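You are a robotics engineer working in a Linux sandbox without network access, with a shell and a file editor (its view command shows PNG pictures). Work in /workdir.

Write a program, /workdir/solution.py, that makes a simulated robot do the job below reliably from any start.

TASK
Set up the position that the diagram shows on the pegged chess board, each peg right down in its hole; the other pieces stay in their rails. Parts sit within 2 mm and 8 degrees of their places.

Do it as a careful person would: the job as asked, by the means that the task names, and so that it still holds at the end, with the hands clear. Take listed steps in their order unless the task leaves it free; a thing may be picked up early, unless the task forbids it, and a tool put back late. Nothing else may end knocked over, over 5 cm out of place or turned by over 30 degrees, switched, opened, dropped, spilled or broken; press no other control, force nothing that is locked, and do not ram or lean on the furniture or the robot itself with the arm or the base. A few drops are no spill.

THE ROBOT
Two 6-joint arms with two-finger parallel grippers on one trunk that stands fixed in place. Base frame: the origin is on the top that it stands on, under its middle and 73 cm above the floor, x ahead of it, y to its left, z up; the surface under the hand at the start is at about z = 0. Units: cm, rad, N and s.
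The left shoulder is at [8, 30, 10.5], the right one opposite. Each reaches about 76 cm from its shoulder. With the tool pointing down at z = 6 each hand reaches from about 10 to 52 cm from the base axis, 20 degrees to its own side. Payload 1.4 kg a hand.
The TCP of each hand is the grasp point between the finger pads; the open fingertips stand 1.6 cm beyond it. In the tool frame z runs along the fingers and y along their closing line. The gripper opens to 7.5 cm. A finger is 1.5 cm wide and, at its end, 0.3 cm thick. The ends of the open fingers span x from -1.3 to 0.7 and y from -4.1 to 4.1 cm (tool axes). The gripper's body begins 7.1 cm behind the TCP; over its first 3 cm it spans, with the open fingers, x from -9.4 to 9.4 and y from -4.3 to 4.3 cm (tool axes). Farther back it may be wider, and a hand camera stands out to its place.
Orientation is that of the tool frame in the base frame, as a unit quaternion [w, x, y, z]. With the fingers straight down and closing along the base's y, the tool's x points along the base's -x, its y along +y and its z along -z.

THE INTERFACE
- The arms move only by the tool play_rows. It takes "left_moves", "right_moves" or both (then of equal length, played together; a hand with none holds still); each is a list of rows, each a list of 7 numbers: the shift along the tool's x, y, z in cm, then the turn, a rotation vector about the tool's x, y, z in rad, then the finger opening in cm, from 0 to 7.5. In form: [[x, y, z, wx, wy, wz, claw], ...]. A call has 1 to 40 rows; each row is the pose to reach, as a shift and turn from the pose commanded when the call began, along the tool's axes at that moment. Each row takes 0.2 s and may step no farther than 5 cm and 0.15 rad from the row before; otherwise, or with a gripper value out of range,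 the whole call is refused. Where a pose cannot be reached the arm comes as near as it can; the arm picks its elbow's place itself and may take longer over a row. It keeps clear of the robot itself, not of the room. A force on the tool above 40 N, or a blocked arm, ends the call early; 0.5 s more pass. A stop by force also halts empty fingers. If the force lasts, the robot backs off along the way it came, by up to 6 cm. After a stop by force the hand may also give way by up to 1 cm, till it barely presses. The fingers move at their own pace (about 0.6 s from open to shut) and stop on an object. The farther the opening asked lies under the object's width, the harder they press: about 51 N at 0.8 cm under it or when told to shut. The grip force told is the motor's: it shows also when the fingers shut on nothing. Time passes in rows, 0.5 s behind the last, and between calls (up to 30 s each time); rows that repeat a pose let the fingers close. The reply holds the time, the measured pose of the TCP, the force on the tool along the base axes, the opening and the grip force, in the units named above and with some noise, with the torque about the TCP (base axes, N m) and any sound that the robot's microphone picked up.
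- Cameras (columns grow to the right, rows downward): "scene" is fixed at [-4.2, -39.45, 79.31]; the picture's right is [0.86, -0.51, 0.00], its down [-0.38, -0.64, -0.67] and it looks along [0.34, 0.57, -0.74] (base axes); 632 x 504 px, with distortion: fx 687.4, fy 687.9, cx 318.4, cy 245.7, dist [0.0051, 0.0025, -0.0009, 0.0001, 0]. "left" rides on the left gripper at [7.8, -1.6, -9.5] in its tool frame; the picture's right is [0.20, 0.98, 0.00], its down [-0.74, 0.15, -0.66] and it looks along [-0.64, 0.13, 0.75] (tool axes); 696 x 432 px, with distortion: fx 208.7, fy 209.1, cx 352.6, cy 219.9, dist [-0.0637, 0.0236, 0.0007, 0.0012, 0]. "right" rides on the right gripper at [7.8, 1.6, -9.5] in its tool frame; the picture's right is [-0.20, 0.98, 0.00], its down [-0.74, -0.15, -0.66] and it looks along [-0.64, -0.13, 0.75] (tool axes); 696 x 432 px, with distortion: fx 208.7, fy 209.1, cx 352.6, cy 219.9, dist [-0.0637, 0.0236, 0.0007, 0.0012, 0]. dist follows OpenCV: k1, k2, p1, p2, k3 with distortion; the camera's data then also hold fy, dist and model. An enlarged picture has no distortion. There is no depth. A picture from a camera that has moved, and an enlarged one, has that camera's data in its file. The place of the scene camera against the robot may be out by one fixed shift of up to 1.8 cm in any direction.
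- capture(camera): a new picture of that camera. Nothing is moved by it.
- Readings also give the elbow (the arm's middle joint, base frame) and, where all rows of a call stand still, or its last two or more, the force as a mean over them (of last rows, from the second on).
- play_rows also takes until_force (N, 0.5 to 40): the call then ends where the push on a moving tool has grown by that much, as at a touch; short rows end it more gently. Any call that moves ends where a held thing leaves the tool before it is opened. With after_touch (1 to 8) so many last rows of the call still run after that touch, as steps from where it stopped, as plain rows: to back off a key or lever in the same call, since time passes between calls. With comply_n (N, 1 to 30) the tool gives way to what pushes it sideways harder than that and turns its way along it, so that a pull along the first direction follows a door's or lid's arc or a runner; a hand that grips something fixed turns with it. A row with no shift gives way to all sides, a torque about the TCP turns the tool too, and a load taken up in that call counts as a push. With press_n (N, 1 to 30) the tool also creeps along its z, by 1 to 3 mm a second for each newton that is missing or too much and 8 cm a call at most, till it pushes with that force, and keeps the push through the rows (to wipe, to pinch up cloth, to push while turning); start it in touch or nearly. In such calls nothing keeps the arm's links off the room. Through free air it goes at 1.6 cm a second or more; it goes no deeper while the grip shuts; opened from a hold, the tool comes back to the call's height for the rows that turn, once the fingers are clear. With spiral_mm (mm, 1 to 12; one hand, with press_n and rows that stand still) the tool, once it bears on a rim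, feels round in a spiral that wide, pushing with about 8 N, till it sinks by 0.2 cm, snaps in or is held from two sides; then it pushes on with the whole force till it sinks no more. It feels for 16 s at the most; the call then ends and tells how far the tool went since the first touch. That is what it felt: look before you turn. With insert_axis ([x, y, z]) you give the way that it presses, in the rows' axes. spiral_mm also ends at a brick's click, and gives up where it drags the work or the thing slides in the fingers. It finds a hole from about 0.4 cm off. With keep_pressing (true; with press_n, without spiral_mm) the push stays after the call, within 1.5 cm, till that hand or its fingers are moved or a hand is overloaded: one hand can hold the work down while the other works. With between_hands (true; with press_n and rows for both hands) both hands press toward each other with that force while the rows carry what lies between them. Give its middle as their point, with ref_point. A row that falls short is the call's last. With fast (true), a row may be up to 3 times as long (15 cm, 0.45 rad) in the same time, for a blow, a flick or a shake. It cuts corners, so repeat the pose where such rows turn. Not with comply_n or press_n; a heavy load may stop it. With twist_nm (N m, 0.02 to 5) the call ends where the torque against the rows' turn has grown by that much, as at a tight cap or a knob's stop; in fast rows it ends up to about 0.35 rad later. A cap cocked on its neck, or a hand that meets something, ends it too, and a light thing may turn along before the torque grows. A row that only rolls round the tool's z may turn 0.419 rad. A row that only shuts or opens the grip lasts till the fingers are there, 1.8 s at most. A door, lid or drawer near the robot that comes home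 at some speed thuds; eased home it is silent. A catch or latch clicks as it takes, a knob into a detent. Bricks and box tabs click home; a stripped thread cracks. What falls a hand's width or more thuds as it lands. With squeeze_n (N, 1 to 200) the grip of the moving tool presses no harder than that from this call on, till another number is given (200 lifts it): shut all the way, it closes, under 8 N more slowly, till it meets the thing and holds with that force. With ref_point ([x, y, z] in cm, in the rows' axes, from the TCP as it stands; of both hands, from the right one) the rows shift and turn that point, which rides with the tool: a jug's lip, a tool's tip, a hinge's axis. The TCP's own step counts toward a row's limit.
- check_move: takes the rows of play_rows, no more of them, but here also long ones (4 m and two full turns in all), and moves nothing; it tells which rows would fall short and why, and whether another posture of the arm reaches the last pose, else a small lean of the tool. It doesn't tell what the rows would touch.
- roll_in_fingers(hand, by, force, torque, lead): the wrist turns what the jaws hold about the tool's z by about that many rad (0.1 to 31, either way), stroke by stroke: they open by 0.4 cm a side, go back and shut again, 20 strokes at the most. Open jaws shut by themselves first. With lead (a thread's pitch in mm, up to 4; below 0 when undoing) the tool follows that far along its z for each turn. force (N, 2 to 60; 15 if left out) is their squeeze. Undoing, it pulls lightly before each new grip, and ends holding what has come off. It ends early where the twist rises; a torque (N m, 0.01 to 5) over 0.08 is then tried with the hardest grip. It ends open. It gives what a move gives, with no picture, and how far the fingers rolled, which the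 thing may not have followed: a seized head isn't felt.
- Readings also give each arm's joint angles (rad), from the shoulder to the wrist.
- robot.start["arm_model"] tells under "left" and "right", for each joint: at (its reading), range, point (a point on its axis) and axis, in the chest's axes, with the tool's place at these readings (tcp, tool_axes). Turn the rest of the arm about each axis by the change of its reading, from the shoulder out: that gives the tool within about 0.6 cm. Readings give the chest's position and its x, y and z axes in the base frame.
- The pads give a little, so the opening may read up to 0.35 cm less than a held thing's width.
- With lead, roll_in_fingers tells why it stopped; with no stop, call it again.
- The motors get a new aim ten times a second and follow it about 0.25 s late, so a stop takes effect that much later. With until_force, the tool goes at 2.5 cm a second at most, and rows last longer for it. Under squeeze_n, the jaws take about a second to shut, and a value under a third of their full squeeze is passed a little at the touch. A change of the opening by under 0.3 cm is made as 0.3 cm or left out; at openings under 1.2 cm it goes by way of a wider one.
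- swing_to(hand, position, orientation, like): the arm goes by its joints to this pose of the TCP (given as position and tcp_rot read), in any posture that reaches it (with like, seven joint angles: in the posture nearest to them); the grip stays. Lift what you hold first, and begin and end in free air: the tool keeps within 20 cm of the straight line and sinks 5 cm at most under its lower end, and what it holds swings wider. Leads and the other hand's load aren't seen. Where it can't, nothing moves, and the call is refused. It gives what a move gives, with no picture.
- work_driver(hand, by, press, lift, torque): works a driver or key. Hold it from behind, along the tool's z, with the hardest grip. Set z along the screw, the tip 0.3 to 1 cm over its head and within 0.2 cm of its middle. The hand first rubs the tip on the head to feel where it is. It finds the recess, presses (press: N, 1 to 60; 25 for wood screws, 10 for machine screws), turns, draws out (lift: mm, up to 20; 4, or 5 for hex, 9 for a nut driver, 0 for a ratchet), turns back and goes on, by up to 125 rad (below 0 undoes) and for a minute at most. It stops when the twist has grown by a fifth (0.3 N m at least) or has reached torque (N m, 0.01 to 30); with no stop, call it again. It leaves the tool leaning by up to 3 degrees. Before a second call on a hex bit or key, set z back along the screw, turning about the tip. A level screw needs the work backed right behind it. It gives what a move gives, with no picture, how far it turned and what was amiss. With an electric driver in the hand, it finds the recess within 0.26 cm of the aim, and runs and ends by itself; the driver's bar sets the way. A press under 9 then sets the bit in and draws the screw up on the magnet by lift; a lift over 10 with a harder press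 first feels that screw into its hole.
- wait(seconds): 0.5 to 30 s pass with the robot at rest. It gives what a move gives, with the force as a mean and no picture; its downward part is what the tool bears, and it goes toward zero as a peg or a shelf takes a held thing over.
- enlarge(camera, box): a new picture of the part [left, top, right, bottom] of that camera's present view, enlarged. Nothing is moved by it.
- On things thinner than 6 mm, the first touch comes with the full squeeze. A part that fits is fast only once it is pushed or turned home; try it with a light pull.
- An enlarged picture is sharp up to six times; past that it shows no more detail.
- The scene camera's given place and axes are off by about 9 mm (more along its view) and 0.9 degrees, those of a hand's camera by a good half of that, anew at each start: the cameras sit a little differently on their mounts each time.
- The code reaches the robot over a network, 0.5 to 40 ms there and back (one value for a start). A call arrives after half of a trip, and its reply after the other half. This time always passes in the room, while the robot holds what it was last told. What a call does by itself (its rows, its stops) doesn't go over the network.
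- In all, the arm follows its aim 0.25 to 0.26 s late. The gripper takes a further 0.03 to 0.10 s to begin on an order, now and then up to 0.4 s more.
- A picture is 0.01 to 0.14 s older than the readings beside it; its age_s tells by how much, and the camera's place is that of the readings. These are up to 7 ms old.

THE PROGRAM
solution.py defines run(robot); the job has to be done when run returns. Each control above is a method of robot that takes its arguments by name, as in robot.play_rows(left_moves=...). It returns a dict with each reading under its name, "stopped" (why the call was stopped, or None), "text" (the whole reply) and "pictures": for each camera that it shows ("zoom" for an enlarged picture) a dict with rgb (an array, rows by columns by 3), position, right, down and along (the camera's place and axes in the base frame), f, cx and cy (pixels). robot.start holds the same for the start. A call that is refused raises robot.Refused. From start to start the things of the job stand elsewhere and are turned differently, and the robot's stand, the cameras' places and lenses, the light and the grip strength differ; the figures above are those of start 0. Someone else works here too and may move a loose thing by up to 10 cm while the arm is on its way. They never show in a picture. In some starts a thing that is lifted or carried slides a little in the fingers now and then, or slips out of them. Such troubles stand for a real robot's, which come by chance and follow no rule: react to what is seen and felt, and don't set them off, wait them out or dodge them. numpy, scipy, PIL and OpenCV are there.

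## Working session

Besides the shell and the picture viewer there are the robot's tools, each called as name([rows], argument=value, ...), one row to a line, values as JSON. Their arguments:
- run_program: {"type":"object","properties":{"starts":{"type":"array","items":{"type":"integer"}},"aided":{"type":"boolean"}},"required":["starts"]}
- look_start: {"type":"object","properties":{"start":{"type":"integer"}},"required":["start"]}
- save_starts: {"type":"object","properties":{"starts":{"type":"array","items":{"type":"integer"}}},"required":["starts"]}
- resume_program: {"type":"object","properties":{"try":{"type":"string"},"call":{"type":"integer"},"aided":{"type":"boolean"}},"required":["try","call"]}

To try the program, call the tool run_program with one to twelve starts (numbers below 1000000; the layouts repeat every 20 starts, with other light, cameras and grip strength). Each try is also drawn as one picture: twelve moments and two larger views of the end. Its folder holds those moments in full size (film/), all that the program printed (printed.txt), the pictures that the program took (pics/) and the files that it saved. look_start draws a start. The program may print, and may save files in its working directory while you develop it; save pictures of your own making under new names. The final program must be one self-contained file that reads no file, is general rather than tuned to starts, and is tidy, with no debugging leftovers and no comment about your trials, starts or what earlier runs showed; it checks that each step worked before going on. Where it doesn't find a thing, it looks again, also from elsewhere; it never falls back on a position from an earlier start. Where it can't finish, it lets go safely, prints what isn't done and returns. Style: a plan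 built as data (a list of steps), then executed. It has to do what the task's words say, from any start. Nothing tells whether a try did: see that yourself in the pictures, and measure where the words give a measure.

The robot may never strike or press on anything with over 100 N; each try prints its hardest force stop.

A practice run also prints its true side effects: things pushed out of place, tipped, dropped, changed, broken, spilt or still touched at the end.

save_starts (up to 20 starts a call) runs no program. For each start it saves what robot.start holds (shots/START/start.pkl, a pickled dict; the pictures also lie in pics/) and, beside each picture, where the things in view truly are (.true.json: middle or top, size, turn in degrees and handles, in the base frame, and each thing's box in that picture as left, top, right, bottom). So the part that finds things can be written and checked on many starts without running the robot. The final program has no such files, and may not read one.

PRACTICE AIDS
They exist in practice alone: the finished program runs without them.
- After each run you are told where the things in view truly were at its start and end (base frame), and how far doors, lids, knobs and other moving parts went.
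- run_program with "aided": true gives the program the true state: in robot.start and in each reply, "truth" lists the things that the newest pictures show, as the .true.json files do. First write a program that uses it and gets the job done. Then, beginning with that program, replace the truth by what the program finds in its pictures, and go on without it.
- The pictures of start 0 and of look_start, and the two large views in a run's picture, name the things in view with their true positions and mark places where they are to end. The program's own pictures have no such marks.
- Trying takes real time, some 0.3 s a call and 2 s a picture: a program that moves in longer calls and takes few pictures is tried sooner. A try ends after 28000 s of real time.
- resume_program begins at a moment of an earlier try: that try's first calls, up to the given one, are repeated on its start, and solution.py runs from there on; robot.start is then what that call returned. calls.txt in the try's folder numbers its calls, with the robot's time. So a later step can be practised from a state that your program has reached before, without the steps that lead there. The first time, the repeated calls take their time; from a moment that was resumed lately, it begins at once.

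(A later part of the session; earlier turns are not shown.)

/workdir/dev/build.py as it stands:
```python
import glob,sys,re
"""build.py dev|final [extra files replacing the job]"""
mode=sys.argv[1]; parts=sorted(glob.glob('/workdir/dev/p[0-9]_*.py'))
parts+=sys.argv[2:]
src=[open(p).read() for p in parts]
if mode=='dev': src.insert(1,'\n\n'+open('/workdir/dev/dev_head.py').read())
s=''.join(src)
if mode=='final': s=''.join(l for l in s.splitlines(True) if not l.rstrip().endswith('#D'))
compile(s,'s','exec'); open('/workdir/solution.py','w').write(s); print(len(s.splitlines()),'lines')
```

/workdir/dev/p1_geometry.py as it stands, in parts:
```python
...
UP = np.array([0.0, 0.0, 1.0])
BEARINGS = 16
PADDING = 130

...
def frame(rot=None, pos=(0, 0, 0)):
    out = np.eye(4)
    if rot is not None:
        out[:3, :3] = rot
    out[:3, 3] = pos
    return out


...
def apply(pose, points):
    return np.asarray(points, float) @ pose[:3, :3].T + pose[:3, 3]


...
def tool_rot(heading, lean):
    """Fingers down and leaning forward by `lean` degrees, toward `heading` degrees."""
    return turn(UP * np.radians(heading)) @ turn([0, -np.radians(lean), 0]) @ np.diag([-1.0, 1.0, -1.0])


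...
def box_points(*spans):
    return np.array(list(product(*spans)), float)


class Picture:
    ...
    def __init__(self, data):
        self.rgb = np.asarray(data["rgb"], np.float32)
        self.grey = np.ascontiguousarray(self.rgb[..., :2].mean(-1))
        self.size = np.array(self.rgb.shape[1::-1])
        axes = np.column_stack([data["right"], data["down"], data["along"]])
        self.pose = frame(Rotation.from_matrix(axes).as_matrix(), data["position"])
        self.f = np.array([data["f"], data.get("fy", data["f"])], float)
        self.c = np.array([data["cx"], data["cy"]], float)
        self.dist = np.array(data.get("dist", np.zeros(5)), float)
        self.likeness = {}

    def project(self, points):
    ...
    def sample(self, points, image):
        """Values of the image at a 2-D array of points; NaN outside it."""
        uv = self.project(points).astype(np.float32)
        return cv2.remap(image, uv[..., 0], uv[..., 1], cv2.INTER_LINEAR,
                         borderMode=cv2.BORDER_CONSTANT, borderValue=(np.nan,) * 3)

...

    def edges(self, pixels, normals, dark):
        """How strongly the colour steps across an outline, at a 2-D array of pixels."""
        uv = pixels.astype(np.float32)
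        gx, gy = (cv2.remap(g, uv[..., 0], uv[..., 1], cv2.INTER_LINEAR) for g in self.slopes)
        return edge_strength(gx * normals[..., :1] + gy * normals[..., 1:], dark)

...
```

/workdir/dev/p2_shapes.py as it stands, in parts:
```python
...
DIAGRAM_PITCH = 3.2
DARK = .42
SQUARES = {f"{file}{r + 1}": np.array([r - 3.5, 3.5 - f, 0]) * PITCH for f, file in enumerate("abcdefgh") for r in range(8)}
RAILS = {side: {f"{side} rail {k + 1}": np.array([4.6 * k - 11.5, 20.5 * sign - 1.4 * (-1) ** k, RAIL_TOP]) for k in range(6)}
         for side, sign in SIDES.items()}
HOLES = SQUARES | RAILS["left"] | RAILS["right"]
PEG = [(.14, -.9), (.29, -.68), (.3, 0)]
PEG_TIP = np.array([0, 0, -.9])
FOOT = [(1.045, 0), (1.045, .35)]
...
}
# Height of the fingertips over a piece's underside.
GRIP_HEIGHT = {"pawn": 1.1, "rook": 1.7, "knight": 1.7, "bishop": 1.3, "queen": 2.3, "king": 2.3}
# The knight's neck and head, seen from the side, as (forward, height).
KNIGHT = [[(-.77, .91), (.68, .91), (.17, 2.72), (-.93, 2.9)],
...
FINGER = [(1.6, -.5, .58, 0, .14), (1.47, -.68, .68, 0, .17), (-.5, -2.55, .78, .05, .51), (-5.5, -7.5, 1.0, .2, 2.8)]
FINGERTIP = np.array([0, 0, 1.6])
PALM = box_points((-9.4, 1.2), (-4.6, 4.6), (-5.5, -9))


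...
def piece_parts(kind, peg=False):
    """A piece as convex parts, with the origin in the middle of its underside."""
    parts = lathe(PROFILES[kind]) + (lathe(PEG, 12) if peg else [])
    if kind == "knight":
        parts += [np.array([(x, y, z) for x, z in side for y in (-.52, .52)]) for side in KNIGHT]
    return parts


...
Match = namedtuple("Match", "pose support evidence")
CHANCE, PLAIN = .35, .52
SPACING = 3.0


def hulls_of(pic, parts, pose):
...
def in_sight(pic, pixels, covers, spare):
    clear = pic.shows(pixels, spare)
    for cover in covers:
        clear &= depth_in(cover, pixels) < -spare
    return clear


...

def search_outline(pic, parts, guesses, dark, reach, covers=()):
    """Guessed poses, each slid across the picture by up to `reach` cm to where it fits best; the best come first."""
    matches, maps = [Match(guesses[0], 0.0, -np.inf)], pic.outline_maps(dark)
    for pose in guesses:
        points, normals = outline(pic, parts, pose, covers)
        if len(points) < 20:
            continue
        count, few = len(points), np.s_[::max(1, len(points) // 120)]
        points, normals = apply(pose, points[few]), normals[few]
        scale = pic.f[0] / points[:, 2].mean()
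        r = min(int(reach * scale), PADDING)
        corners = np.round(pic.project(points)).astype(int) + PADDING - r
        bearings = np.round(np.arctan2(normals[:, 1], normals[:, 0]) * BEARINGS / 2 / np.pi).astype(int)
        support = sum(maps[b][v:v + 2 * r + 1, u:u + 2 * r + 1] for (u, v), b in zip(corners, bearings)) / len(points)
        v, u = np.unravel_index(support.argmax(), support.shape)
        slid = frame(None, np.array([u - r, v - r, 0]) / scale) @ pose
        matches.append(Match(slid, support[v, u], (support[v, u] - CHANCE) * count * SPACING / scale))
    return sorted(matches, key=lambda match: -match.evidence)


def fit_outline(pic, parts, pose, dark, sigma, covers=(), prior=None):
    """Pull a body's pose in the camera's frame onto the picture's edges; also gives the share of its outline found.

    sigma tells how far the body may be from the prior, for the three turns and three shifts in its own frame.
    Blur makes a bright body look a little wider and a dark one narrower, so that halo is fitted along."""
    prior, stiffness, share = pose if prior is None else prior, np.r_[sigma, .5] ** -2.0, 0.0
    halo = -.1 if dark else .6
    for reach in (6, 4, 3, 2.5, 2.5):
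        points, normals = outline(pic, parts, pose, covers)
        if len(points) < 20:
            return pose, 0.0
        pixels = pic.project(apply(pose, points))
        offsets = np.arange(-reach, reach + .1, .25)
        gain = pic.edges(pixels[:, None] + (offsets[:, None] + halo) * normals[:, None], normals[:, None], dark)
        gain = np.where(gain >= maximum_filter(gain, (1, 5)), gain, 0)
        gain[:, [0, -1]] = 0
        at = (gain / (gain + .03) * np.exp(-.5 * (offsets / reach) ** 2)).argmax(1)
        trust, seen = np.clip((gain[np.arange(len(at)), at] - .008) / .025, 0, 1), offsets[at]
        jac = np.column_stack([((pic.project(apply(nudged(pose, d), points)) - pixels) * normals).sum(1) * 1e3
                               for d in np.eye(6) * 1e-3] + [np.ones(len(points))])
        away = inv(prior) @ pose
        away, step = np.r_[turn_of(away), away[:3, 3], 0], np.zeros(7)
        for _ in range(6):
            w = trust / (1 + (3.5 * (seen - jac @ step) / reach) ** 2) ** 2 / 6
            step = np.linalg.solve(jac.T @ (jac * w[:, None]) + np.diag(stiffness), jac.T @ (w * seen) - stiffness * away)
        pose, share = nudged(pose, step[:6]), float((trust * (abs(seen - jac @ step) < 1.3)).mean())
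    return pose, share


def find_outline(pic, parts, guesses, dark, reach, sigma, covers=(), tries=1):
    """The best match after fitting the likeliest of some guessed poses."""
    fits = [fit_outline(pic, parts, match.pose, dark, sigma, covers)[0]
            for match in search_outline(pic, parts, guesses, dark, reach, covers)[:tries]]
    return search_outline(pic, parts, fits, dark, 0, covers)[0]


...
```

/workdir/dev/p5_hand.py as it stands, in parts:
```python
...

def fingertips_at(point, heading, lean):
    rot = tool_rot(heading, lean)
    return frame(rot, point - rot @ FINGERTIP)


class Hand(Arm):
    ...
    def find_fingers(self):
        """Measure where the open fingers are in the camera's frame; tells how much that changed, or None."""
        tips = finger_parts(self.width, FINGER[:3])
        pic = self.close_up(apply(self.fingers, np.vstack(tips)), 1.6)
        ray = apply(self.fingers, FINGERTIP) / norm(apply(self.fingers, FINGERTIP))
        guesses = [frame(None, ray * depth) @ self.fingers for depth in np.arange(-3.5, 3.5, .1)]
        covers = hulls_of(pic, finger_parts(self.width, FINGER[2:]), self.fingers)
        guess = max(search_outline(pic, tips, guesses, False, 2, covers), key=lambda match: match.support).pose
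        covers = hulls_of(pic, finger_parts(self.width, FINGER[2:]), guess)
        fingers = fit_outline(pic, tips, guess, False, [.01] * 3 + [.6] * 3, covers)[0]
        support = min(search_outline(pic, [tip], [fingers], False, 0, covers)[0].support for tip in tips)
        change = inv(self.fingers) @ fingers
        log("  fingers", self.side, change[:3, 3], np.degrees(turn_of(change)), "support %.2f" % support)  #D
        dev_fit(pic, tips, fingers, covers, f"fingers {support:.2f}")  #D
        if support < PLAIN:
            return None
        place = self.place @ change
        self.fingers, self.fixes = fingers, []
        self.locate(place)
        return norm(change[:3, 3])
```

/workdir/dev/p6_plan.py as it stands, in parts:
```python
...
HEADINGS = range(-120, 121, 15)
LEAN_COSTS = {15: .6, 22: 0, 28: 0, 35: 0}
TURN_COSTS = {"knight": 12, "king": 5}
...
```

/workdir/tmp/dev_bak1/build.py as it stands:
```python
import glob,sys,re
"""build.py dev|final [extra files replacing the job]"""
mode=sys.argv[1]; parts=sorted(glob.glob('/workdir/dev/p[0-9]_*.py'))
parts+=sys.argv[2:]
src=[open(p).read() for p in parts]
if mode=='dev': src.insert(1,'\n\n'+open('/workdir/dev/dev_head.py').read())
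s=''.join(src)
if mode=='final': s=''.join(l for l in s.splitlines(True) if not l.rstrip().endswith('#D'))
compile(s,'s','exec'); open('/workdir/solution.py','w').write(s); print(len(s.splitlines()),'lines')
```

```bash
cd /workdir/dev && cat dev_head.py devlib.py mk.sh && cat mock.py && ls
```

```text
import pickle, time, traceback
np.set_printoptions(precision=2, suppress=True, linewidth=170)
LOG = open('log.txt', 'w'); REC = []; JOINTS = []; FITS = []; NOW = [0, 0]
def log(*a): print('%5.0f' % NOW[0], *a, file=LOG, flush=True)
def dev_note(arm, r):
    arm.force = np.array(r[arm.side + '_force']); NOW[0] = r['time_s']
    if hasattr(arm, 'aim'):
        JOINTS.append((arm.side, r['time_s'], arm.q, arm.aim, arm.force, np.array(r[arm.side + '_moment']), arm.width))
    extra = [l for l in r['text'].split('\n') if not l.startswith(('left_', 'right_', 'chest', 'time_s', 'truth')) and 'stops so far' not in l and 'joints allow' not in l and l.strip()]
    if extra or r['stopped']: log('   !!', r['stopped'], extra)
def dev_pic(hand, d):
    d = dict(d); d['rgb'] = cv2.imencode('.jpg', np.asarray(d['rgb']), [1, 97])[1]
    REC.append(dict(side=hand.side, t=NOW[0], pic=d, view=hand.view, fingers=hand.fingers, width=hand.width, held=hand.held, truth=TRUTH[0], piece=hand.piece and (hand.piece.colour, hand.piece.kind)))
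def dev_fit(pic, parts, pose, covers, tag):
    im = pic.rgb[..., ::-1].astype(np.uint8).copy()
    p, n = outline(pic, parts, pose, covers, spacing=6)
    for u in pic.project(apply(pose, p)):
        cv2.circle(im, (int(u[0] * 8), int(u[1] * 8)), 9, (255, 0, 255), -1, cv2.LINE_AA, 3)
    cv2.putText(im, '%d t%.0f %s' % (len(FITS), NOW[0], tag), (4, 24), 0, .8, (0, 255, 0), 2)
    FITS.append(cv2.resize(im, None, fx=.5, fy=.5, interpolation=cv2.INTER_AREA))
def dev_end():
    pickle.dump(dict(rec=REC, joints=JOINTS), open('rec.pkl', 'wb'))
    for k in range(0, len(FITS), 30):
        ims = FITS[k:k + 30]; H = max(i.shape[0] for i in ims); W = max(i.shape[1] for i in ims)
        M = np.zeros((-(-len(ims) // 5) * H, 5 * W, 3), np.uint8)
        for j, i in enumerate(ims): M[j // 5 * H:j // 5 * H + i.shape[0], j % 5 * W:j % 5 * W + i.shape[1]] = i
        cv2.imwrite('fits%d.jpg' % (k // 30), M)
TRUTH = [None]
class Spy:
    def __init__(s, robot): s._r = robot; TRUTH[0] = robot.start.get('truth')
    def __getattr__(s, k):
        f = getattr(s._r, k)
        if k not in ('capture', 'enlarge', 'play_rows', 'swing_to', 'wait'): return f
        def g(**kw):
            r = f(**kw)
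            if r.get('truth'): TRUTH[0] = r['truth']
            return r
        return g
import glob,json,pickle,time,sys,os
def log(*a): print(*a)
def dev_note(arm,*a): arm.force=0
def dev_pic(*a): pass
def dev_fit(*a): pass
exec(compile(''.join(open(f).read() for f in sorted(glob.glob('/workdir/dev/p[0-9]_*.py'))),'all','exec'))
exec(open('/workdir/dev/draw.py').read())
np.set_printoptions(precision=2,suppress=True,linewidth=170)
def load(p):
    d=json.load(open(p[:-4]+'.json')); d['rgb']=cv2.imread(p)[...,::-1]; return Picture(d)
def tile(ims,cols,out='/workdir/tmp/m.png',sc=1):
    H=max(i.shape[0] for i in ims); W=max(i.shape[1] for i in ims); rows=-(-len(ims)//cols)
    M=np.zeros((rows*H,cols*W,3),np.uint8)
    for k,i in enumerate(ims): M[k//cols*H:k//cols*H+i.shape[0],k%cols*W:k%cols*W+i.shape[1]]=i
    cv2.imwrite(out,cv2.resize(M,None,fx=sc,fy=sc,interpolation=cv2.INTER_AREA if sc<1 else cv2.INTER_CUBIC))
def truth(s):
    return [t for t in json.load(open(f'/workdir/shots/{s%20}/pics/000_scene.true.json'))['things'] if t['name']=='pegged chess board'][0]['centre']
class Rec(dict):
    def __getitem__(s,k):
        if k!='pic': return dict.__getitem__(s,k)
        d=dict(dict.__getitem__(s,k)); d['rgb']=cv2.imdecode(d['rgb'],1); return Picture(d)
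    @property
    def f(s): return dict.__getitem__(s,'pic')['f']
def recs(run):
    return [Rec(r) for r in pickle.load(open(f'/workdir/runs/{run}/rec.pkl','rb'))['rec']]
#!/bin/bash
# mk.sh "args1" "args2" ... : run mocks two at a time
cd /workdir/dev; printf '%s\n' "$@" | OMP_NUM_THREADS=1 xargs -P2 -I{} sh -c 'o=$(python mock.py {} 2>&1 | grep -v "^The diagram"); s=$(echo {} | cut -d" " -f1); echo "== {}"; echo "$o"; [ -n "$PLAN" ] && grep -h "plan" /workdir/tmp/mock$s/log.txt; true'
"""Crude offline stand-in for the robot: python mock.py START [seed] [key=value ...]"""
import sys,os,pickle,json,time,copy
import numpy as np, cv2
args=sys.argv[1:]; START=int(args[0]); OPT=dict(a.split('=') for a in args[1:] if '=' in a)
os.makedirs(f'/workdir/tmp/mock{START}',exist_ok=True); os.chdir(f'/workdir/tmp/mock{START}')
S={}; exec(compile(open('/workdir/solution.py').read(),'/workdir/solution.py','exec'),S)
globals().update({k:v for k,v in S.items() if not k.startswith('__') and k not in('START','OPT','time')})
rng=np.random.default_rng(int(OPT.get('seed',START)))
P=pickle.load(open('/workdir/tmp/patches.pkl','rb'))
tex=np.zeros((384,384,3),np.float32)
for f in range(8):
    for r in range(8):
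        n='abcdefgh'[f]+str(r+1); tex[(7-r)*48:(8-r)*48,f*48:f*48+48]=P[n][1] if n in 'g2 d1 f4 b3 c7 e6 g6'.split() else np.median(P['a1' if (f+r)%2==0 else 'e4'][1],(0,1))
WID=dict(pawn=1.43,rook=1.71,knight=.95,bishop=1.5,queen=1.66,king=1.68)
class Mock:
    class Refused(Exception): pass
    def __init__(s):
        st=pickle.load(open(f'/workdir/shots/{START%20}/start.pkl','rb')); s.start=st; s.t=0; s.n=0; s.pics=0
        c=[t for t in json.load(open(f'/workdir/shots/{START%20}/pics/000_scene.true.json'))['things'] if t['name']=='pegged chess board'][0]['centre']
        s.board=frame(None,[c[0],c[1],3.3]); s.card=s.board@frame(turn([0,-np.radians(60),0]),[25.5,rng.uniform(-4,7),11])
        s.pieces=[]
        for side,col,ks in (('left','white','rook queen pawn king bishop knight'),('right','black','bishop rook king knight pawn queen')):
            for h,k in zip(RAILS[side],ks.split()): s.pieces.append(dict(col=col,kind=k,pose=s.board@standing(h,-SIDES[side]*np.pi/2)))
        s.A={}
        for side in SIDES:
            k=Kinematics(st,side); st['pictures'][side]['dist']=[0]*5; cam=inv(k.chest@k.tool)@Picture(st['pictures'][side]).pose
            s.A[side]=dict(k=k,q=k.at.copy(),cmd=raised(k.chest@k.tool,.5),off=rng.normal(0,1,6)*[.01,.008,.008,.025,.025,.025],cam=cam,tcam=nudged(cam,rng.normal(0,1,6)*([.005]*3+[.3,.4,.8])),w=7.5,held=None,band=JOINT_FRICTION*rng.uniform(.7,1.3,6))
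        s.lifts=0
    def true(s,a): return a['k'].forward(a['q']+a['off'])[0]
    def force_to(s,a,T):
        q=a['k'].solve(T,a['q']+a['off'],-.1)
        if q is not None: a['q']=q-a['off']
    def reply(s,stopped=None,text=''):
        r=dict(stopped=stopped,text=text,time_s=s.t); s.n+=1
        for side,a in s.A.items():
            T=a['k'].forward(a['q'])[0]; x,y,z,w=Rotation.from_matrix(T[:3,:3]).as_quat()
            r.update({side+'_position':T[:3,3].round(2).tolist(),side+'_tcp_rot':np.round([w,x,y,z],3).tolist(),side+'_force':[0,0,0],side+'_moment':[0,0,0],side+'_grip_width':a['w'],side+'_gripper_force':0,side+'_joint angles':np.insert(a['q'],2,0).round(3).tolist()})
        return r
    def ground(s,p):
        x,y=p[:2]
        return 0 if max(abs(x),abs(y))<13.8 else -.2 if abs(x)<14 and abs(abs(y)-20.5)<2.7 else -2.4 if abs(x-.5)<16 and abs(y)<28 else -3.3
    def fall(s,p):
        T=inv(s.board)@p['pose']; tip=apply(T,PEG_TIP); h=min(HOLES.values(),key=lambda h:norm(h[:2]-tip[:2]))
        if norm(h[:2]-tip[:2])<.3 and tip[2]<h[2]+.3 and T[2,2]>.95: p['pose']=s.board@frame(turn(UP*yaw_of(T)),h); return
        for _ in range(100):
            at=np.r_[tip[:2]+rng.normal(0,3,2),0] if 'at' not in OPT else np.array([*eval(OPT['at']),0.]); R=turn(UP*rng.uniform(0,6.3))@turn([0,np.radians(93),0])
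            ends=[at+R[:,2]*z+R[:,1]*y for z in(-1,0,2,4) for y in (-1,1)]
            if len({s.ground(e) for e in ends})==1 and all(norm(apply(inv(s.board),q['pose'][:3,3])[:2]-e[:2])>1.6 for q in s.pieces if q is not p for e in ends): break
        p['pose']=s.board@frame(R,at+UP*(s.ground(at)+1.045)); print('MOCK: fell',p['col'],p['kind'],at.round(1),R[:,2].round(2))
    def step(s,a,T,g):
        qc=a['k'].solve(T,a['q'])
        if qc is None: return 'reach'
        a['cmd']=T; q0=a['q']; before=s.true(a); b=a['band']*rng.uniform(.85,1.1,6)
        a['q']=np.where(abs(qc-q0)>b,qc-np.sign(qc-q0)*b,q0); H=s.true(a)
        if g is not None and g>a['w']+.1:
            if a['held']: p=a['held'][0]; a['held']=None; s.fall(p)
            a['w']=g
        elif g is not None and g<a['w']-.1 and not a['held']:
            a['w']=g
            for p in s.pieces:
                D=inv(H)@p['pose']; ax=apply(D,np.linspace(.3,piece_balls(p['kind'])[-1,2],12)[:,None]*UP); ok=(abs(ax[:,0]+.2)<1)&(abs(ax[:,1])<2)&(abs(ax[:,2]-.4)<1.2)
                if ok.any() and g<WID[p['kind']]:
                    H=H@frame(None,[0,ax[ok,1].mean(),0]); s.force_to(a,H); a['held']=[p,inv(s.true(a))@p['pose'],p['pose'][:3,3].copy()]; a['w']=WID[p['kind']]; s.lifts+=1; return
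        if a['held']:
            p,D,from_=a['held']; T0=inv(s.board)@before@D; T1=inv(s.board)@H@D; tip=apply(T1,PEG_TIP); t0=apply(T0,PEG_TIP)
            h=min(HOLES.values(),key=lambda h:norm(h[:2]-t0[:2])); fix=np.zeros(3)
            if T1[2,2]>.7 and tip[2]<s.ground(tip):
                if norm(h[:2]-(t0 if t0[2]<h[2]-.05 else (tip+t0)/2)[:2])<.27: fix=np.r_[h[:2]-tip[:2],max(0,h[2]-.9-tip[2])]
                else: fix=np.r_[(t0-tip)[:2]*(t0[2]<s.ground(tip)+.02),s.ground(tip)-tip[2]]
                s.force_to(a,frame(None,s.board[:3,:3]@fix)@H); H=s.true(a)
            p['pose']=H@D
            if str(s.lifts) in OPT.get('slide','').split(',') and norm(p['pose'][:3,3]-from_)>8 and not p.get('slid'):
                p['slid']=1; g_=frame(None,UP*2.5); a['held'][1]=frame(None,[rng.normal(0,.2),0,.4])@D@g_@frame(turn([0,rng.normal(0,.2),0]))@inv(g_); print('MOCK: slid')
            if str(s.lifts) in OPT.get('drop','').split(',') and norm(p['pose'][:3,3]-from_)>float(OPT.get('after',12)):
                a['held']=None; a['w']=0; s.fall(p); return 'dropped'
        pts=apply(H,gripper_points(a['w'],a['cam'][:3,3]))
        for p in s.pieces:
            if not(a['held'] and a['held'][0] is p):
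                B=piece_balls(p['kind']); gap=(cdist(pts,apply(p['pose'],B[:,:3]))-B[:,3]).min()
                if gap<-.05: print('MOCK: touch',p['col'],p['kind'],round(gap,2),'t',round(s.t))
        low=min(q[2]-s.ground(q) for q in apply(inv(s.board),pts))
        if low<-.1: print('MOCK: ground',round(low,2),'t',round(s.t))
    def play_rows(s,left_moves=None,right_moves=None,**k):
        side='left' if left_moves else 'right'; rows=np.array(left_moves or right_moves); a=s.A[side]; c=a['cmd']; last=c
        assert len(rows)<=40
        if 'move' in OPT and s.t>float(OPT['move']) and not any(b['held'] and 0 for b in s.A.values()) and s.true(a)[2,3]>12:
            del OPT['move']; M=frame(None,s.board[:3,3]+[-1,rng.choice([-6,6]),0])@frame(turn([0,0,float(OPT.get('spin',0))]))@frame(None,-s.board[:3,3]); s.board=M@s.board; print('MOCK: moved',s.board[:3,3])
            for p in s.pieces: p['pose']=M@p['pose']
        for r in rows:
            T=c@frame(turn(r[3:6]),r[:3]); D=inv(last)@T; assert norm(D[:3,3])<=5 and norm(turn_of(D))<=.15,(D,); last=T; s.t+=.2
            e=s.step(a,T,r[6])
            if e=='reach': return s.reply(None,'out of reach')
            if e: return s.reply('the held thing left')
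        s.t+=.5
        return s.reply()
    def check_move(s,left_moves=None,right_moves=None):
        a=s.A['left' if left_moves else 'right']; s.n+=1; bad=False
        for r in np.array(left_moves or right_moves):
            c=apply(a['cmd']@frame(turn(r[3:6]),r[:3]),a['cam'][:3,3])-a['k'].foot; bad|=np.hypot(norm(c[:2]),max(c[2]-3,0))<9.5
        return dict(text="robot's body" if bad else '')
    def swing_to(s,hand,position,orientation):
        w,x,y,z=orientation; s.step(s.A[hand],frame(Rotation.from_quat([x,y,z,w]).as_matrix(),position),None); s.t+=1; return s.reply()
    def shot(s,side,f,c):
        a=s.A[side]; d=dict(s.start['pictures'][side]); C=a['k'].forward(a['q'])[0]@a['cam']; T=s.true(a)@a['tcam']; s.pics+=1
        d.update(position=C[:3,3].round(2).tolist(),right=C[:3,0].tolist(),down=C[:3,1].tolist(),along=C[:3,2].tolist(),f=f,fy=f,cx=c[0],cy=c[1])
        pic=Picture(d); v,u=np.mgrid[0:864,0:1392].astype(np.float32); rays=np.stack([((u-.5)/2-c[0])/f,((v-.5)/2-c[1])/f,np.ones_like(u)],-1).astype(np.float32)
        im=np.full((864,1392,3),170,np.uint8)
        def hit(F,z):
            M=(inv(F)@T).astype(np.float32); r=cv2.transform(rays,M[:3,:3]); t=(z-M[2,3])/r[...,2]; t[t<0]=1e4
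            return M[0,3]+t*r[...,0],M[1,3]+t*r[...,1]
        x,y=hit(s.board,-3.3); im[(abs(x)<60)&(abs(y)<70)]=(165,110,65)
        x,y=hit(s.card,0); im[(abs(x)<15)&(abs(y+5)<21)]=(220,215,200); m=(abs(x)<12.8)&(abs(y)<12.8); im[m]=tex[np.clip(((12.8-x[m])*15).astype(int),0,383),np.clip(((12.8-y[m])*15).astype(int),0,383)]
        x,y=hit(s.board,-2.4); im[(abs(x-.5)<16)&(abs(y)<28)]=(45,85,65)
        x,y=hit(s.board,-.2); im[(abs(x)<14)&(abs(y-20.5)<2.7)]=(95,60,45); im[(abs(x)<14)&(abs(y+20.5)<2.7)]=(200,140,70)
        x,y=hit(s.board,0); im[(abs(x)<13.8)&(abs(y)<13.8)]=(110,65,45); m=(abs(x)<12)&(abs(y)<12); x,y=x[m],y[m]
        col=np.where(((np.floor(x/3)+np.floor(y/3))%2==0)[:,None],(225,190,110),(135,70,45)); col[np.hypot(x%3-1.5,y%3-1.5)<.35]=(25,15,10); im[m]=col
        items=[]
        for p in s.pieces:
            low=apply(inv(s.board)@p['pose'],PEG_TIP)
            for k,part in enumerate(piece_parts(p['kind'],low[2]>s.ground(low)-.2)): items.append((apply(inv(T)@p['pose'],part),np.array((232,215,170) if p['col']=='white' else (32,24,20))*(1-.04*(k%3))))
        for part in finger_parts(a['w'],FINGER[:3])+finger_parts(a['w'],FINGER[2:])+[PALM]: items.append((apply(inv(a['tcam']),part),np.array((60,58,56))))
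        for pts,col in sorted(items,key=lambda i:-norm(i[0].mean(0))):
            if pts[:,2].min()>.5: cv2.fillConvexPoly(im,cv2.convexHull(((pic.project(pts)*2+.5)*16).astype(np.int32)),col.tolist(),cv2.LINE_8,4)
        im=cv2.GaussianBlur(cv2.resize(im,(696,432),interpolation=cv2.INTER_AREA),(0,0),.7)
        d['rgb']=np.clip(im+rng.normal(0,1.5,im.shape),0,255).astype(np.uint8); s.n+=1
        return d
    def capture(s,camera):
        d=s.start['pictures'][camera]; return dict(pictures={camera:s.shot(camera,d['f'],(d['cx'],d['cy']))})
    def enlarge(s,camera,box):
        assert 0<=box[0]<box[2]<=696 and 0<=box[1]<box[3]<=432,box
        d=s.start['pictures'][camera]; k=696/(box[2]-box[0]); return dict(pictures={'zoom':s.shot(camera,d['f']*k,((d['cx']-box[0])*k,(d['cy']-box[1])*k))})
m=Mock(); t=time.time(); run(m)
out=[]
for p in m.pieces:
    T=inv(m.board)@p['pose']; h=[n for n,v in HOLES.items() if norm(v-T[:3,3])<.05]
    if not h or h[0] in SQUARES: out.append(f"{p['col'][0]}{p['kind']}:{h[0] if h else T[:3,3].round(1)}")
print('END',START,'t %.0f calls %d pics %d real %.0f'%(m.t,m.n,m.pics,time.time()-t),*out)
arm0.py
base.py
build.py
bundle.py
cam17.npy
dev_head.py
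devlib.py
draw.py
e2.py
e3.py
e4.py
e5.py
e6.py
exp.py
mk.sh
mock.py
p1_geometry.py
p2_shapes.py
p3_checker.py
p4_arm.py
p5_hand.py
p6_plan.py
p7_job.py
p8_run.py
plot.py
shapes.py
t1.py
t10.py
t11.py
t12.py
t13.py
t14.py
t15.py
t16.py
t17.py
t2.py
t20.py
t21.py
t22.py
t23.py
t24.py
t25.py
t26.py
t27.py
t28.py
t3.py
t30.py
t31.py
t32.py
t33.py
t34.py
t35.py
t36.py
t37.py
t38.py
t4.py
t5.py
t6.py
t7.py
t8.py
t9.py
```

```bash
cd /workdir/dev && cp -r /workdir/dev /workdir/tmp/dev_bak2 && python build.py dev && cat t34.py t35.py t36.py t38.py; ls /workdir/runs | tail -40
```

```text
1392 lines
exec(open('devlib.py').read())
import re
def rail_cases(run):
    L=open(f'/workdir/runs/{run}/log.txt').read().split('\n'); ts={int(l.split()[0]) for l in L if '  rail [' in l}
    for r in recs(run):
        if r['pic'].size[0]>0 and abs(r['pic'].dist).max()==0 and any(abs(r['t']-t)<.51 for t in ts) and r['t']<70: yield r
if __name__=='__main__':
    ims=[]
    for run,side in (('018_start41','right'),('018_start50','right'),('018_start55','left'),('018_start55','right')):
        for r in [r for r in rail_cases(run) if r['side']==side][:4]:
            im=r['pic'].rgb[...,::-1].astype(np.uint8).copy()
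            for h,s in RAILS[side].items():
                for u in r['pic'].project(apply(r['view'],s+np.linspace(.5,2.5,3)[:,None]*UP)): cv2.circle(im,(int(u[0]),int(u[1])),2,(255,0,255),-1)
            cv2.putText(im,run[4:]+side+' f%.0f'%r['pic'].f[0],(4,24),0,.8,(0,255,0),2); ims.append(im)
    tile(ims,4,'/tmp/m.png',.68)
exec(open('t34.py').read().split("if __name__")[0])
TRUE=dict(left='rook queen pawn king bishop knight'.split(),right='bishop rook king knight pawn queen'.split())
guesses = [(kind, 0) for kind in PROFILES] + [("knight", k * np.pi / 2) for k in (1, 2, 3)]
out=[]
runs=sorted(os.path.basename(d) for d in glob.glob('/workdir/runs/018_*')+glob.glob('/workdir/runs/013_*'))[int(sys.argv[1])::2]
for run in runs:
    cases=list(rail_cases(run))
    for side in SIDES:
        for k,r in enumerate([r for r in cases if r['side']==side]):
            pic,view=r['pic'],r['view']; F=r['fingers']
            cov=hulls_of(pic,finger_parts(7.5,FINGER[:3])+finger_parts(7.5,FINGER[2:])+[PALM],F)
            sq=np.array([v+(.8,.8,0) for n,v in SQUARES.items() if ('abcdefgh'.index(n[0])+int(n[1]))%2==0])
            vis=in_sight(pic,pic.project(apply(view,sq)),cov,3)
            light=pic.sample(apply(view,sq[vis])[None],pic.grey)[0] if vis.any() else np.array([np.nan])
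            for j in range(3*(k%2),3*(k%2)+3):
                h=list(RAILS[side])[j]; e=dict(run=run,side=side,view=k//2,j=j,kind=TRUE[side][j],light=light,p90=np.percentile(pic.grey,90),p50=np.median(pic.grey))
                pts=box_points(np.linspace(-.4,.4,5),np.linspace(-.4,.4,5),np.linspace(.4,2.6,12))
                e['body']=pic.sample(apply(view,HOLES[h]+pts)[None],pic.rgb)[0]
                for dark in (True,False):
                    res=[]
                    for kind,yaw in guesses:
                        parts=piece_parts(kind); m=search_outline(pic,parts,[view@standing(h,yaw)],dark,.35,cov)[0]
                        pose,share=fit_outline(pic,parts,m.pose,dark,[.01]*3+[.25]*3,cov)
                        m2=search_outline(pic,parts,[pose],dark,0,cov)[0]
                        res.append((m.support,m.evidence,share,m2.support,m2.evidence))
                    e[dark]=np.array(res)
                out.append(e)
pickle.dump(out,open(f'/workdir/tmp/rail{sys.argv[1]}.pkl','wb'))
import pickle,numpy as np,warnings
warnings.simplefilter('ignore'); np.set_printoptions(precision=2,suppress=True,linewidth=170)
D=pickle.load(open('/workdir/tmp/rail0.pkl','rb'))+pickle.load(open('/workdir/tmp/rail1.pkl','rb'))
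print(len(D))
for name,ref in (('abs',lambda e:255),('p90',lambda e:e['p90']),('p50',lambda e:e['p50']),('light',lambda e:np.nanmedian(e['light']))):
  for q in (15,30,50):
    v={s:np.array([np.nanpercentile(e['body'][:,:2].mean(1),q)/ref(e) for e in D if e['side']==s]) for s in('left','right')}
    print(name,q,'white',np.nanpercentile(v['left'],[0,2,50]),'black',np.nanpercentile(v['right'],[50,98,100]),np.isnan(v['left']).sum(),np.isnan(v['right']).sum())
K='pawn rook knight bishop queen king knight knight knight'.split()
for name,f in (('cur',lambda a:(a[:,0]+a[:,2])/2),('sup',lambda a:a[:,0]),('share',lambda a:a[:,2]),('sup2',lambda a:a[:,3]),('ev',lambda a:a[:,1]/10),('ev2',lambda a:a[:,4]/10),('evshare',lambda a:(a[:,4]/(a[:,3]-.35+1e-9))*(a[:,2]-.4)/10)):
  for mode in ('true','any'):
    G={}
    for e in D: G.setdefault((e['run'],e['side'],e['j'],e['kind']),[]).append(np.nan_to_num(f(e[e['side']=='right' and mode=='true']),neginf=0,posinf=0))
    res={}
    for (run,side,j,kind),L in G.items():
        s=np.mean(L,0); t=np.array(K)==kind; res.setdefault(side[0]+kind,[]).append(s[t].max()-s[~t].max())
    print(name,mode,' '.join('%s %.2f'%(k[:3]+k[-1],min(v)) for k,v in res.items()))
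exec(open('devlib.py').read())
rows=[]
for run in sorted(os.path.basename(d) for d in glob.glob('/workdir/runs/018_*'))[int(sys.argv[1])::2]:
    rec=[r for r in recs(run)]; groups=[]
    for k,r in enumerate(rec[:-1]):
        if r.f>400 and r['piece']:
            if not groups or groups[-1][0][0]['piece']!=r['piece']: groups.append([])
            groups[-1].append((r,rec[k+1]['held']))
    for g in groups:
        last,hl=g[-1]; P=inv(last['view'])@last['fingers']@hl; seat=min(SQUARES.values(),key=lambda s:norm(s-P[:3,3]))
        tip_true=apply(inv(last['fingers'])@last['view'],seat+PEG_TIP); held_pick=g[0][0]['held']
        for n,(r,h) in enumerate(g[1:-1]):
            pic,F=r['pic'],r['fingers']; col,kind=r['piece']; place=inv(r['view'])@F
            if (place@h)[2,3]<1.05: continue
            cov=hulls_of(pic,finger_parts(r['width'],FINGER[:3])+finger_parts(r['width'],FINGER[2:])+[PALM],F)
            eye=inv(F)[:3,3]; S=F@frame(turn([0,np.arctan2(-eye[0],-eye[2]),0])); held=inv(S)@F@h
            parts=[apply(held,p) for p in piece_parts(kind,True)]
            pose=S
            for _ in range(3): pose=fit_outline(pic,parts,pose,False,[.03,.1,.03,.4,.1,.4],cov)[0]
            free=inv(F)@pose@held
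            fw=place[:3,:3]@[-1,0,0]; fw[2]=0; fw/=norm(fw); R=np.array([fw,np.cross(UP,fw),UP])@place[:3,:3]
            e=[R@(apply(x,PEG_TIP)-tip_true) for x in (held_pick,h,free)]
            lean=np.degrees(np.arccos(-held_pick[2,2])); piv=np.degrees(turn_of(free@inv(held_pick))[1])
            rows.append((run,col[0]+kind,n,lean,piv,*np.concatenate(e)))
pickle.dump(rows,open(f'/workdir/tmp/hd{sys.argv[1]}.pkl','wb'))
007_start0
007_start12
007_start16
007_start4
007_start6
007_start8
008_start0
008_start12
008_start6
009_start0
009_start12
010_start0
010_start12
011_start0
011_start8
012_start0
012_start8
013_start20
013_start21
013_start22
013_start24
013_start28
013_start32
014_start28
015_start28
016_start21
017_start21
018_start41
018_start43
018_start44
018_start45
018_start46
018_start47
018_start48
018_start49
018_start50
018_start52
018_start53
018_start55
019_start0
```

```bash
cd /workdir/dev && python - <<'EOF'
import re
def sub(f,a,b,n=1):
    s=open(f).read(); assert s.count(a)>=1,(f,a); 
    if n: assert s.count(a)==n,(f,a,s.count(a))
    open(f,'w').write(s.replace(a,b))
f='p1_geometry.py'
sub(f,'BEARINGS = 16\n','BEARINGS = 8\n')
sub(f,'        self.likeness = {}\n','')
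s=open(f).read(); i=s.index('    def edges(self')
s=s[:i]+'''    def edges(self, pixels, normals):
        """How strongly the colour steps across an outline, at a 2-D array of pixels."""
        uv = pixels.astype(np.float32)
        gx, gy = (cv2.remap(g, uv[..., 0], uv[..., 1], cv2.INTER_LINEAR) for g in self.slopes)
        return edge_strength(gx * normals[..., :1] + gy * normals[..., 1:])

    @cached_property
    def outline_maps(self):
        """For each bearing of an outline's normal, how much each pixel looks like such an outline (padded)."""
        gx, gy = self.slopes
        full, maps = edge_strength(np.hypot(gx, gy)), []
        for a in np.arange(BEARINGS) * np.pi / BEARINGS:
            gain = edge_strength(gx * np.float32(np.cos(a)) + gy * np.float32(np.sin(a)))
            like = gain / (gain + .02) * np.minimum(gain / (full + 1e-6), 1) ** 6
            maps.append(np.pad(cv2.dilate(like, np.ones((3, 3))), PADDING))
        return maps


def edge_strength(step):
    return np.sqrt(np.einsum("...i,...i", step, step)) / 1.5
'''
open(f,'w').write(s)

f='p2_shapes.py'
sub(f,'DARK = .42\n','DARK = .33  # a black piece is less bright than this, against the light squares\n')
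sub(f,'''# Height of the fingertips over a piece's underside.
GRIP_HEIGHT = {"pawn": 1.1, "rook": 1.7, "knight": 1.7, "bishop": 1.3, "queen": 2.3, "king": 2.3}
''','''# Height of the middle of the finger pads over a piece's underside.
GRIP_HEIGHT = {"pawn": 2.55, "rook": 3.15, "knight": 3.15, "bishop": 2.75, "queen": 3.75, "king": 3.75}
''')
sub(f,'FINGERTIP = np.array([0, 0, 1.6])\n','FINGERTIP = np.array([0, 0, 1.6])\nPAD = np.array([-.35, 0, .2])\n')
sub(f,'HOLES = SQUARES | RAILS["left"] | RAILS["right"]\n','HOLES = SQUARES | RAILS["left"] | RAILS["right"]\nLIGHT_SPOTS = np.array([middle + (.8, .8, 0) for middle in SQUARES.values() if (middle[0] - middle[1]) / PITCH % 2 == 0])\n')
sub(f,'SPACING = 3.0\n','SPACING = 3.0\nHALO = .35\n')
sub(f,'def search_outline(pic, parts, guesses, dark, reach, covers=()):','def search_outline(pic, parts, guesses, reach, covers=()):')
sub(f,'    matches, maps = [Match(guesses[0], 0.0, -np.inf)], pic.outline_maps(dark)\n','    matches, maps = [Match(guesses[0], 0.0, -np.inf)], pic.outline_maps\n')
sub(f,'* BEARINGS / 2 / np.pi).astype(int)\n','* BEARINGS / np.pi).astype(int) % BEARINGS\n')
sub(f,'def fit_outline(pic, parts, pose, dark, sigma, covers=(), prior=None):','def fit_outline(pic, parts, pose, sigma, covers=()):')
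sub(f,'''    sigma tells how far the body may be from the prior, for the three turns and three shifts in its own frame.
    Blur makes a bright body look a little wider and a dark one narrower, so that halo is fitted along."""
    prior, stiffness, share = pose if prior is None else prior, np.r_[sigma, .5] ** -2.0, 0.0
    halo = -.1 if dark else .6
''','''    sigma tells how far the body may be from the given pose, for the three turns and three shifts in its own frame.
    Blur makes a body look a little wider or narrower, so that halo is fitted along."""
    prior, stiffness, share = pose, np.r_[sigma, .5] ** -2.0, 0.0
''')
sub(f,'(offsets[:, None] + halo) * normals[:, None], normals[:, None], dark)','(offsets[:, None] + HALO) * normals[:, None], normals[:, None])')
s=open(f).read(); i=s.index('def find_outline(')
s=s[:i]+'''def find_outline(pic, parts, guesses, reach, sigma, covers=(), tries=1):
    """The best match after fitting the likeliest of some guessed poses."""
    fits = [fit_outline(pic, parts, match.pose, sigma, covers)[0]
            for match in search_outline(pic, parts, guesses, reach, covers)[:tries]]
    return search_outline(pic, parts, fits, 0, covers)[0]


def likeness(pic, kind, pose, covers):
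    """How much the thing at about this pose looks like a piece of this kind, from 0 to 1."""
    guess = search_outline(pic, piece_parts(kind), [pose], .35, covers)[0].pose
    return fit_outline(pic, piece_parts(kind), guess, [.01] * 3 + [.25] * 3, covers)[1]


def shade_of(pic, view, seat, covers):
    """How bright the piece on a seat is against the board's light squares, leaving its highlights aside."""
    def greys(points):
        points = apply(view, points)
        return pic.sample(points[None], pic.grey)[0][in_sight(pic, pic.project(points), covers, 3)]

    body = greys(seat + box_points(*[np.linspace(-.4, .4, 5)] * 2, np.linspace(.4, 2.6, 12)))
    light = np.median(np.append(greys(LIGHT_SPOTS), np.percentile(pic.grey, 90)))
    return np.percentile(body, 25) / light if len(body) else DARK
'''
open(f,'w').write(s)

f='p5_hand.py'
sub(f,'''    @property
    def dark(self):
        return self.colour == "black"

''','')
sub(f,'''def fingertips_at(point, heading, lean):
    rot = tool_rot(heading, lean)
    return frame(rot, point - rot @ FINGERTIP)
''','''def pads_at(point, heading, lean):
    rot = tool_rot(heading, lean)
    return frame(rot, point - rot @ PAD)
''')
sub(f,'guesses, False, 2, covers)','guesses, 2, covers)')
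sub(f,'guess, False, [.01]','guess, [.01]')
sub(f,'[fingers], False, 0, covers)','[fingers], 0, covers)')
f='p6_plan.py'
sub(f,'LEAN_COSTS = {15: .6, 22: 0, 28: 0, 35: 0}','LEAN_COSTS = {15: .6, 22: 0, 28: .1, 35: .3}')
sub(f,'fingertips_at(','pads_at(')
EOF
python - <<'EOF'
import numpy as np
PITCH=3.
SQUARES = {f"{file}{r + 1}": np.array([r - 3.5, 3.5 - f, 0]) * PITCH for f, file in enumerate("abcdefgh") for r in range(8)}
print([n for n,m in SQUARES.items() if (m[0]-m[1])/PITCH%2==0][:8])
print([n for n in SQUARES if ('abcdefgh'.index(n[0])+int(n[1]))%2==0][:8])
EOF
grep -h "height\|peg miss" /workdir/runs/018_start4[13]/log.txt | head -70
```

```text
['a2', 'a4', 'a6', 'a8', 'b1', 'b3', 'b5', 'b7']
['a2', 'a4', 'a6', 'a8', 'b1', 'b3', 'b5', 'b7']
   79     peg miss [-0.27 -0.3  -0.25]
   84     peg miss [-0.03 -0.02  0.08]
   90     height 0.00
   92   released the black king height 0.01
  115     peg miss [-0.05 -0.27  0.61]
  118     peg miss [-0.04 -0.03 -0.  ]
  124     height 0.05
  126   released the black pawn height 0.04
  157     peg miss [-0.   -0.09  1.08]
  164     peg miss [-0.07  0.02 -0.04]
  169     height 0.03
  171   released the white king height 0.02
  196     peg miss [-0.23  0.13  0.65]
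  199     peg miss [-0.05 -0.06 -0.01]
  204     height 0.03
  206   released the white knight height 0.04
  229     peg miss [ 0.   -0.03  0.72]
  232     peg miss [-0.05  0.02 -0.03]
  237     height 0.04
  239   released the white rook height 0.03
  260     peg miss [-0.05  0.26  0.59]
  263     peg miss [-0.05  0.01 -0.12]
  268     height 0.05
  271   released the white pawn height 0.05
   82     peg miss [-0.73 -0.52 -0.21]
   88     peg miss [ 0.24 -0.01  0.04]
   96     peg miss [0.09 0.08 0.05]
  103     peg miss [0.   0.02 0.  ]
  109     height 0.05
  112   released the black king height 0.05
  136     peg miss [-0.06 -0.17 -0.19]
  145     peg miss [-0.02  0.04 -0.17]
  150     height 0.07
  152   released the black bishop height 0.04
  175     peg miss [-0.08 -0.25  0.16]
  177     peg miss [ 0.12 -0.06  0.14]
  179     peg miss [-0.06  0.1  -0.12]
  185     height 0.04
  187   released the black pawn height 0.04
  221     peg miss [-0.    0.16  0.62]
  224     peg miss [ 0.05  0.   -0.1 ]
  229     height 0.01
  232   released the white king height 0.03
  257     peg miss [-0.17  0.    0.61]
  263     peg miss [ 0.02  0.06 -0.07]
  269     height 0.07
  271   released the white knight height 0.04
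  291     peg miss [-0.11 -0.01  0.67]
  297     peg miss [0.04 0.08 0.06]
  303     height 0.04
  305   released the white rook height 0.04
  326     peg miss [-0.08  0.05  0.49]
  328     peg miss [ 0.02  0.04 -0.07]
  334     height 0.03
  336   released the white pawn height 0.02
```

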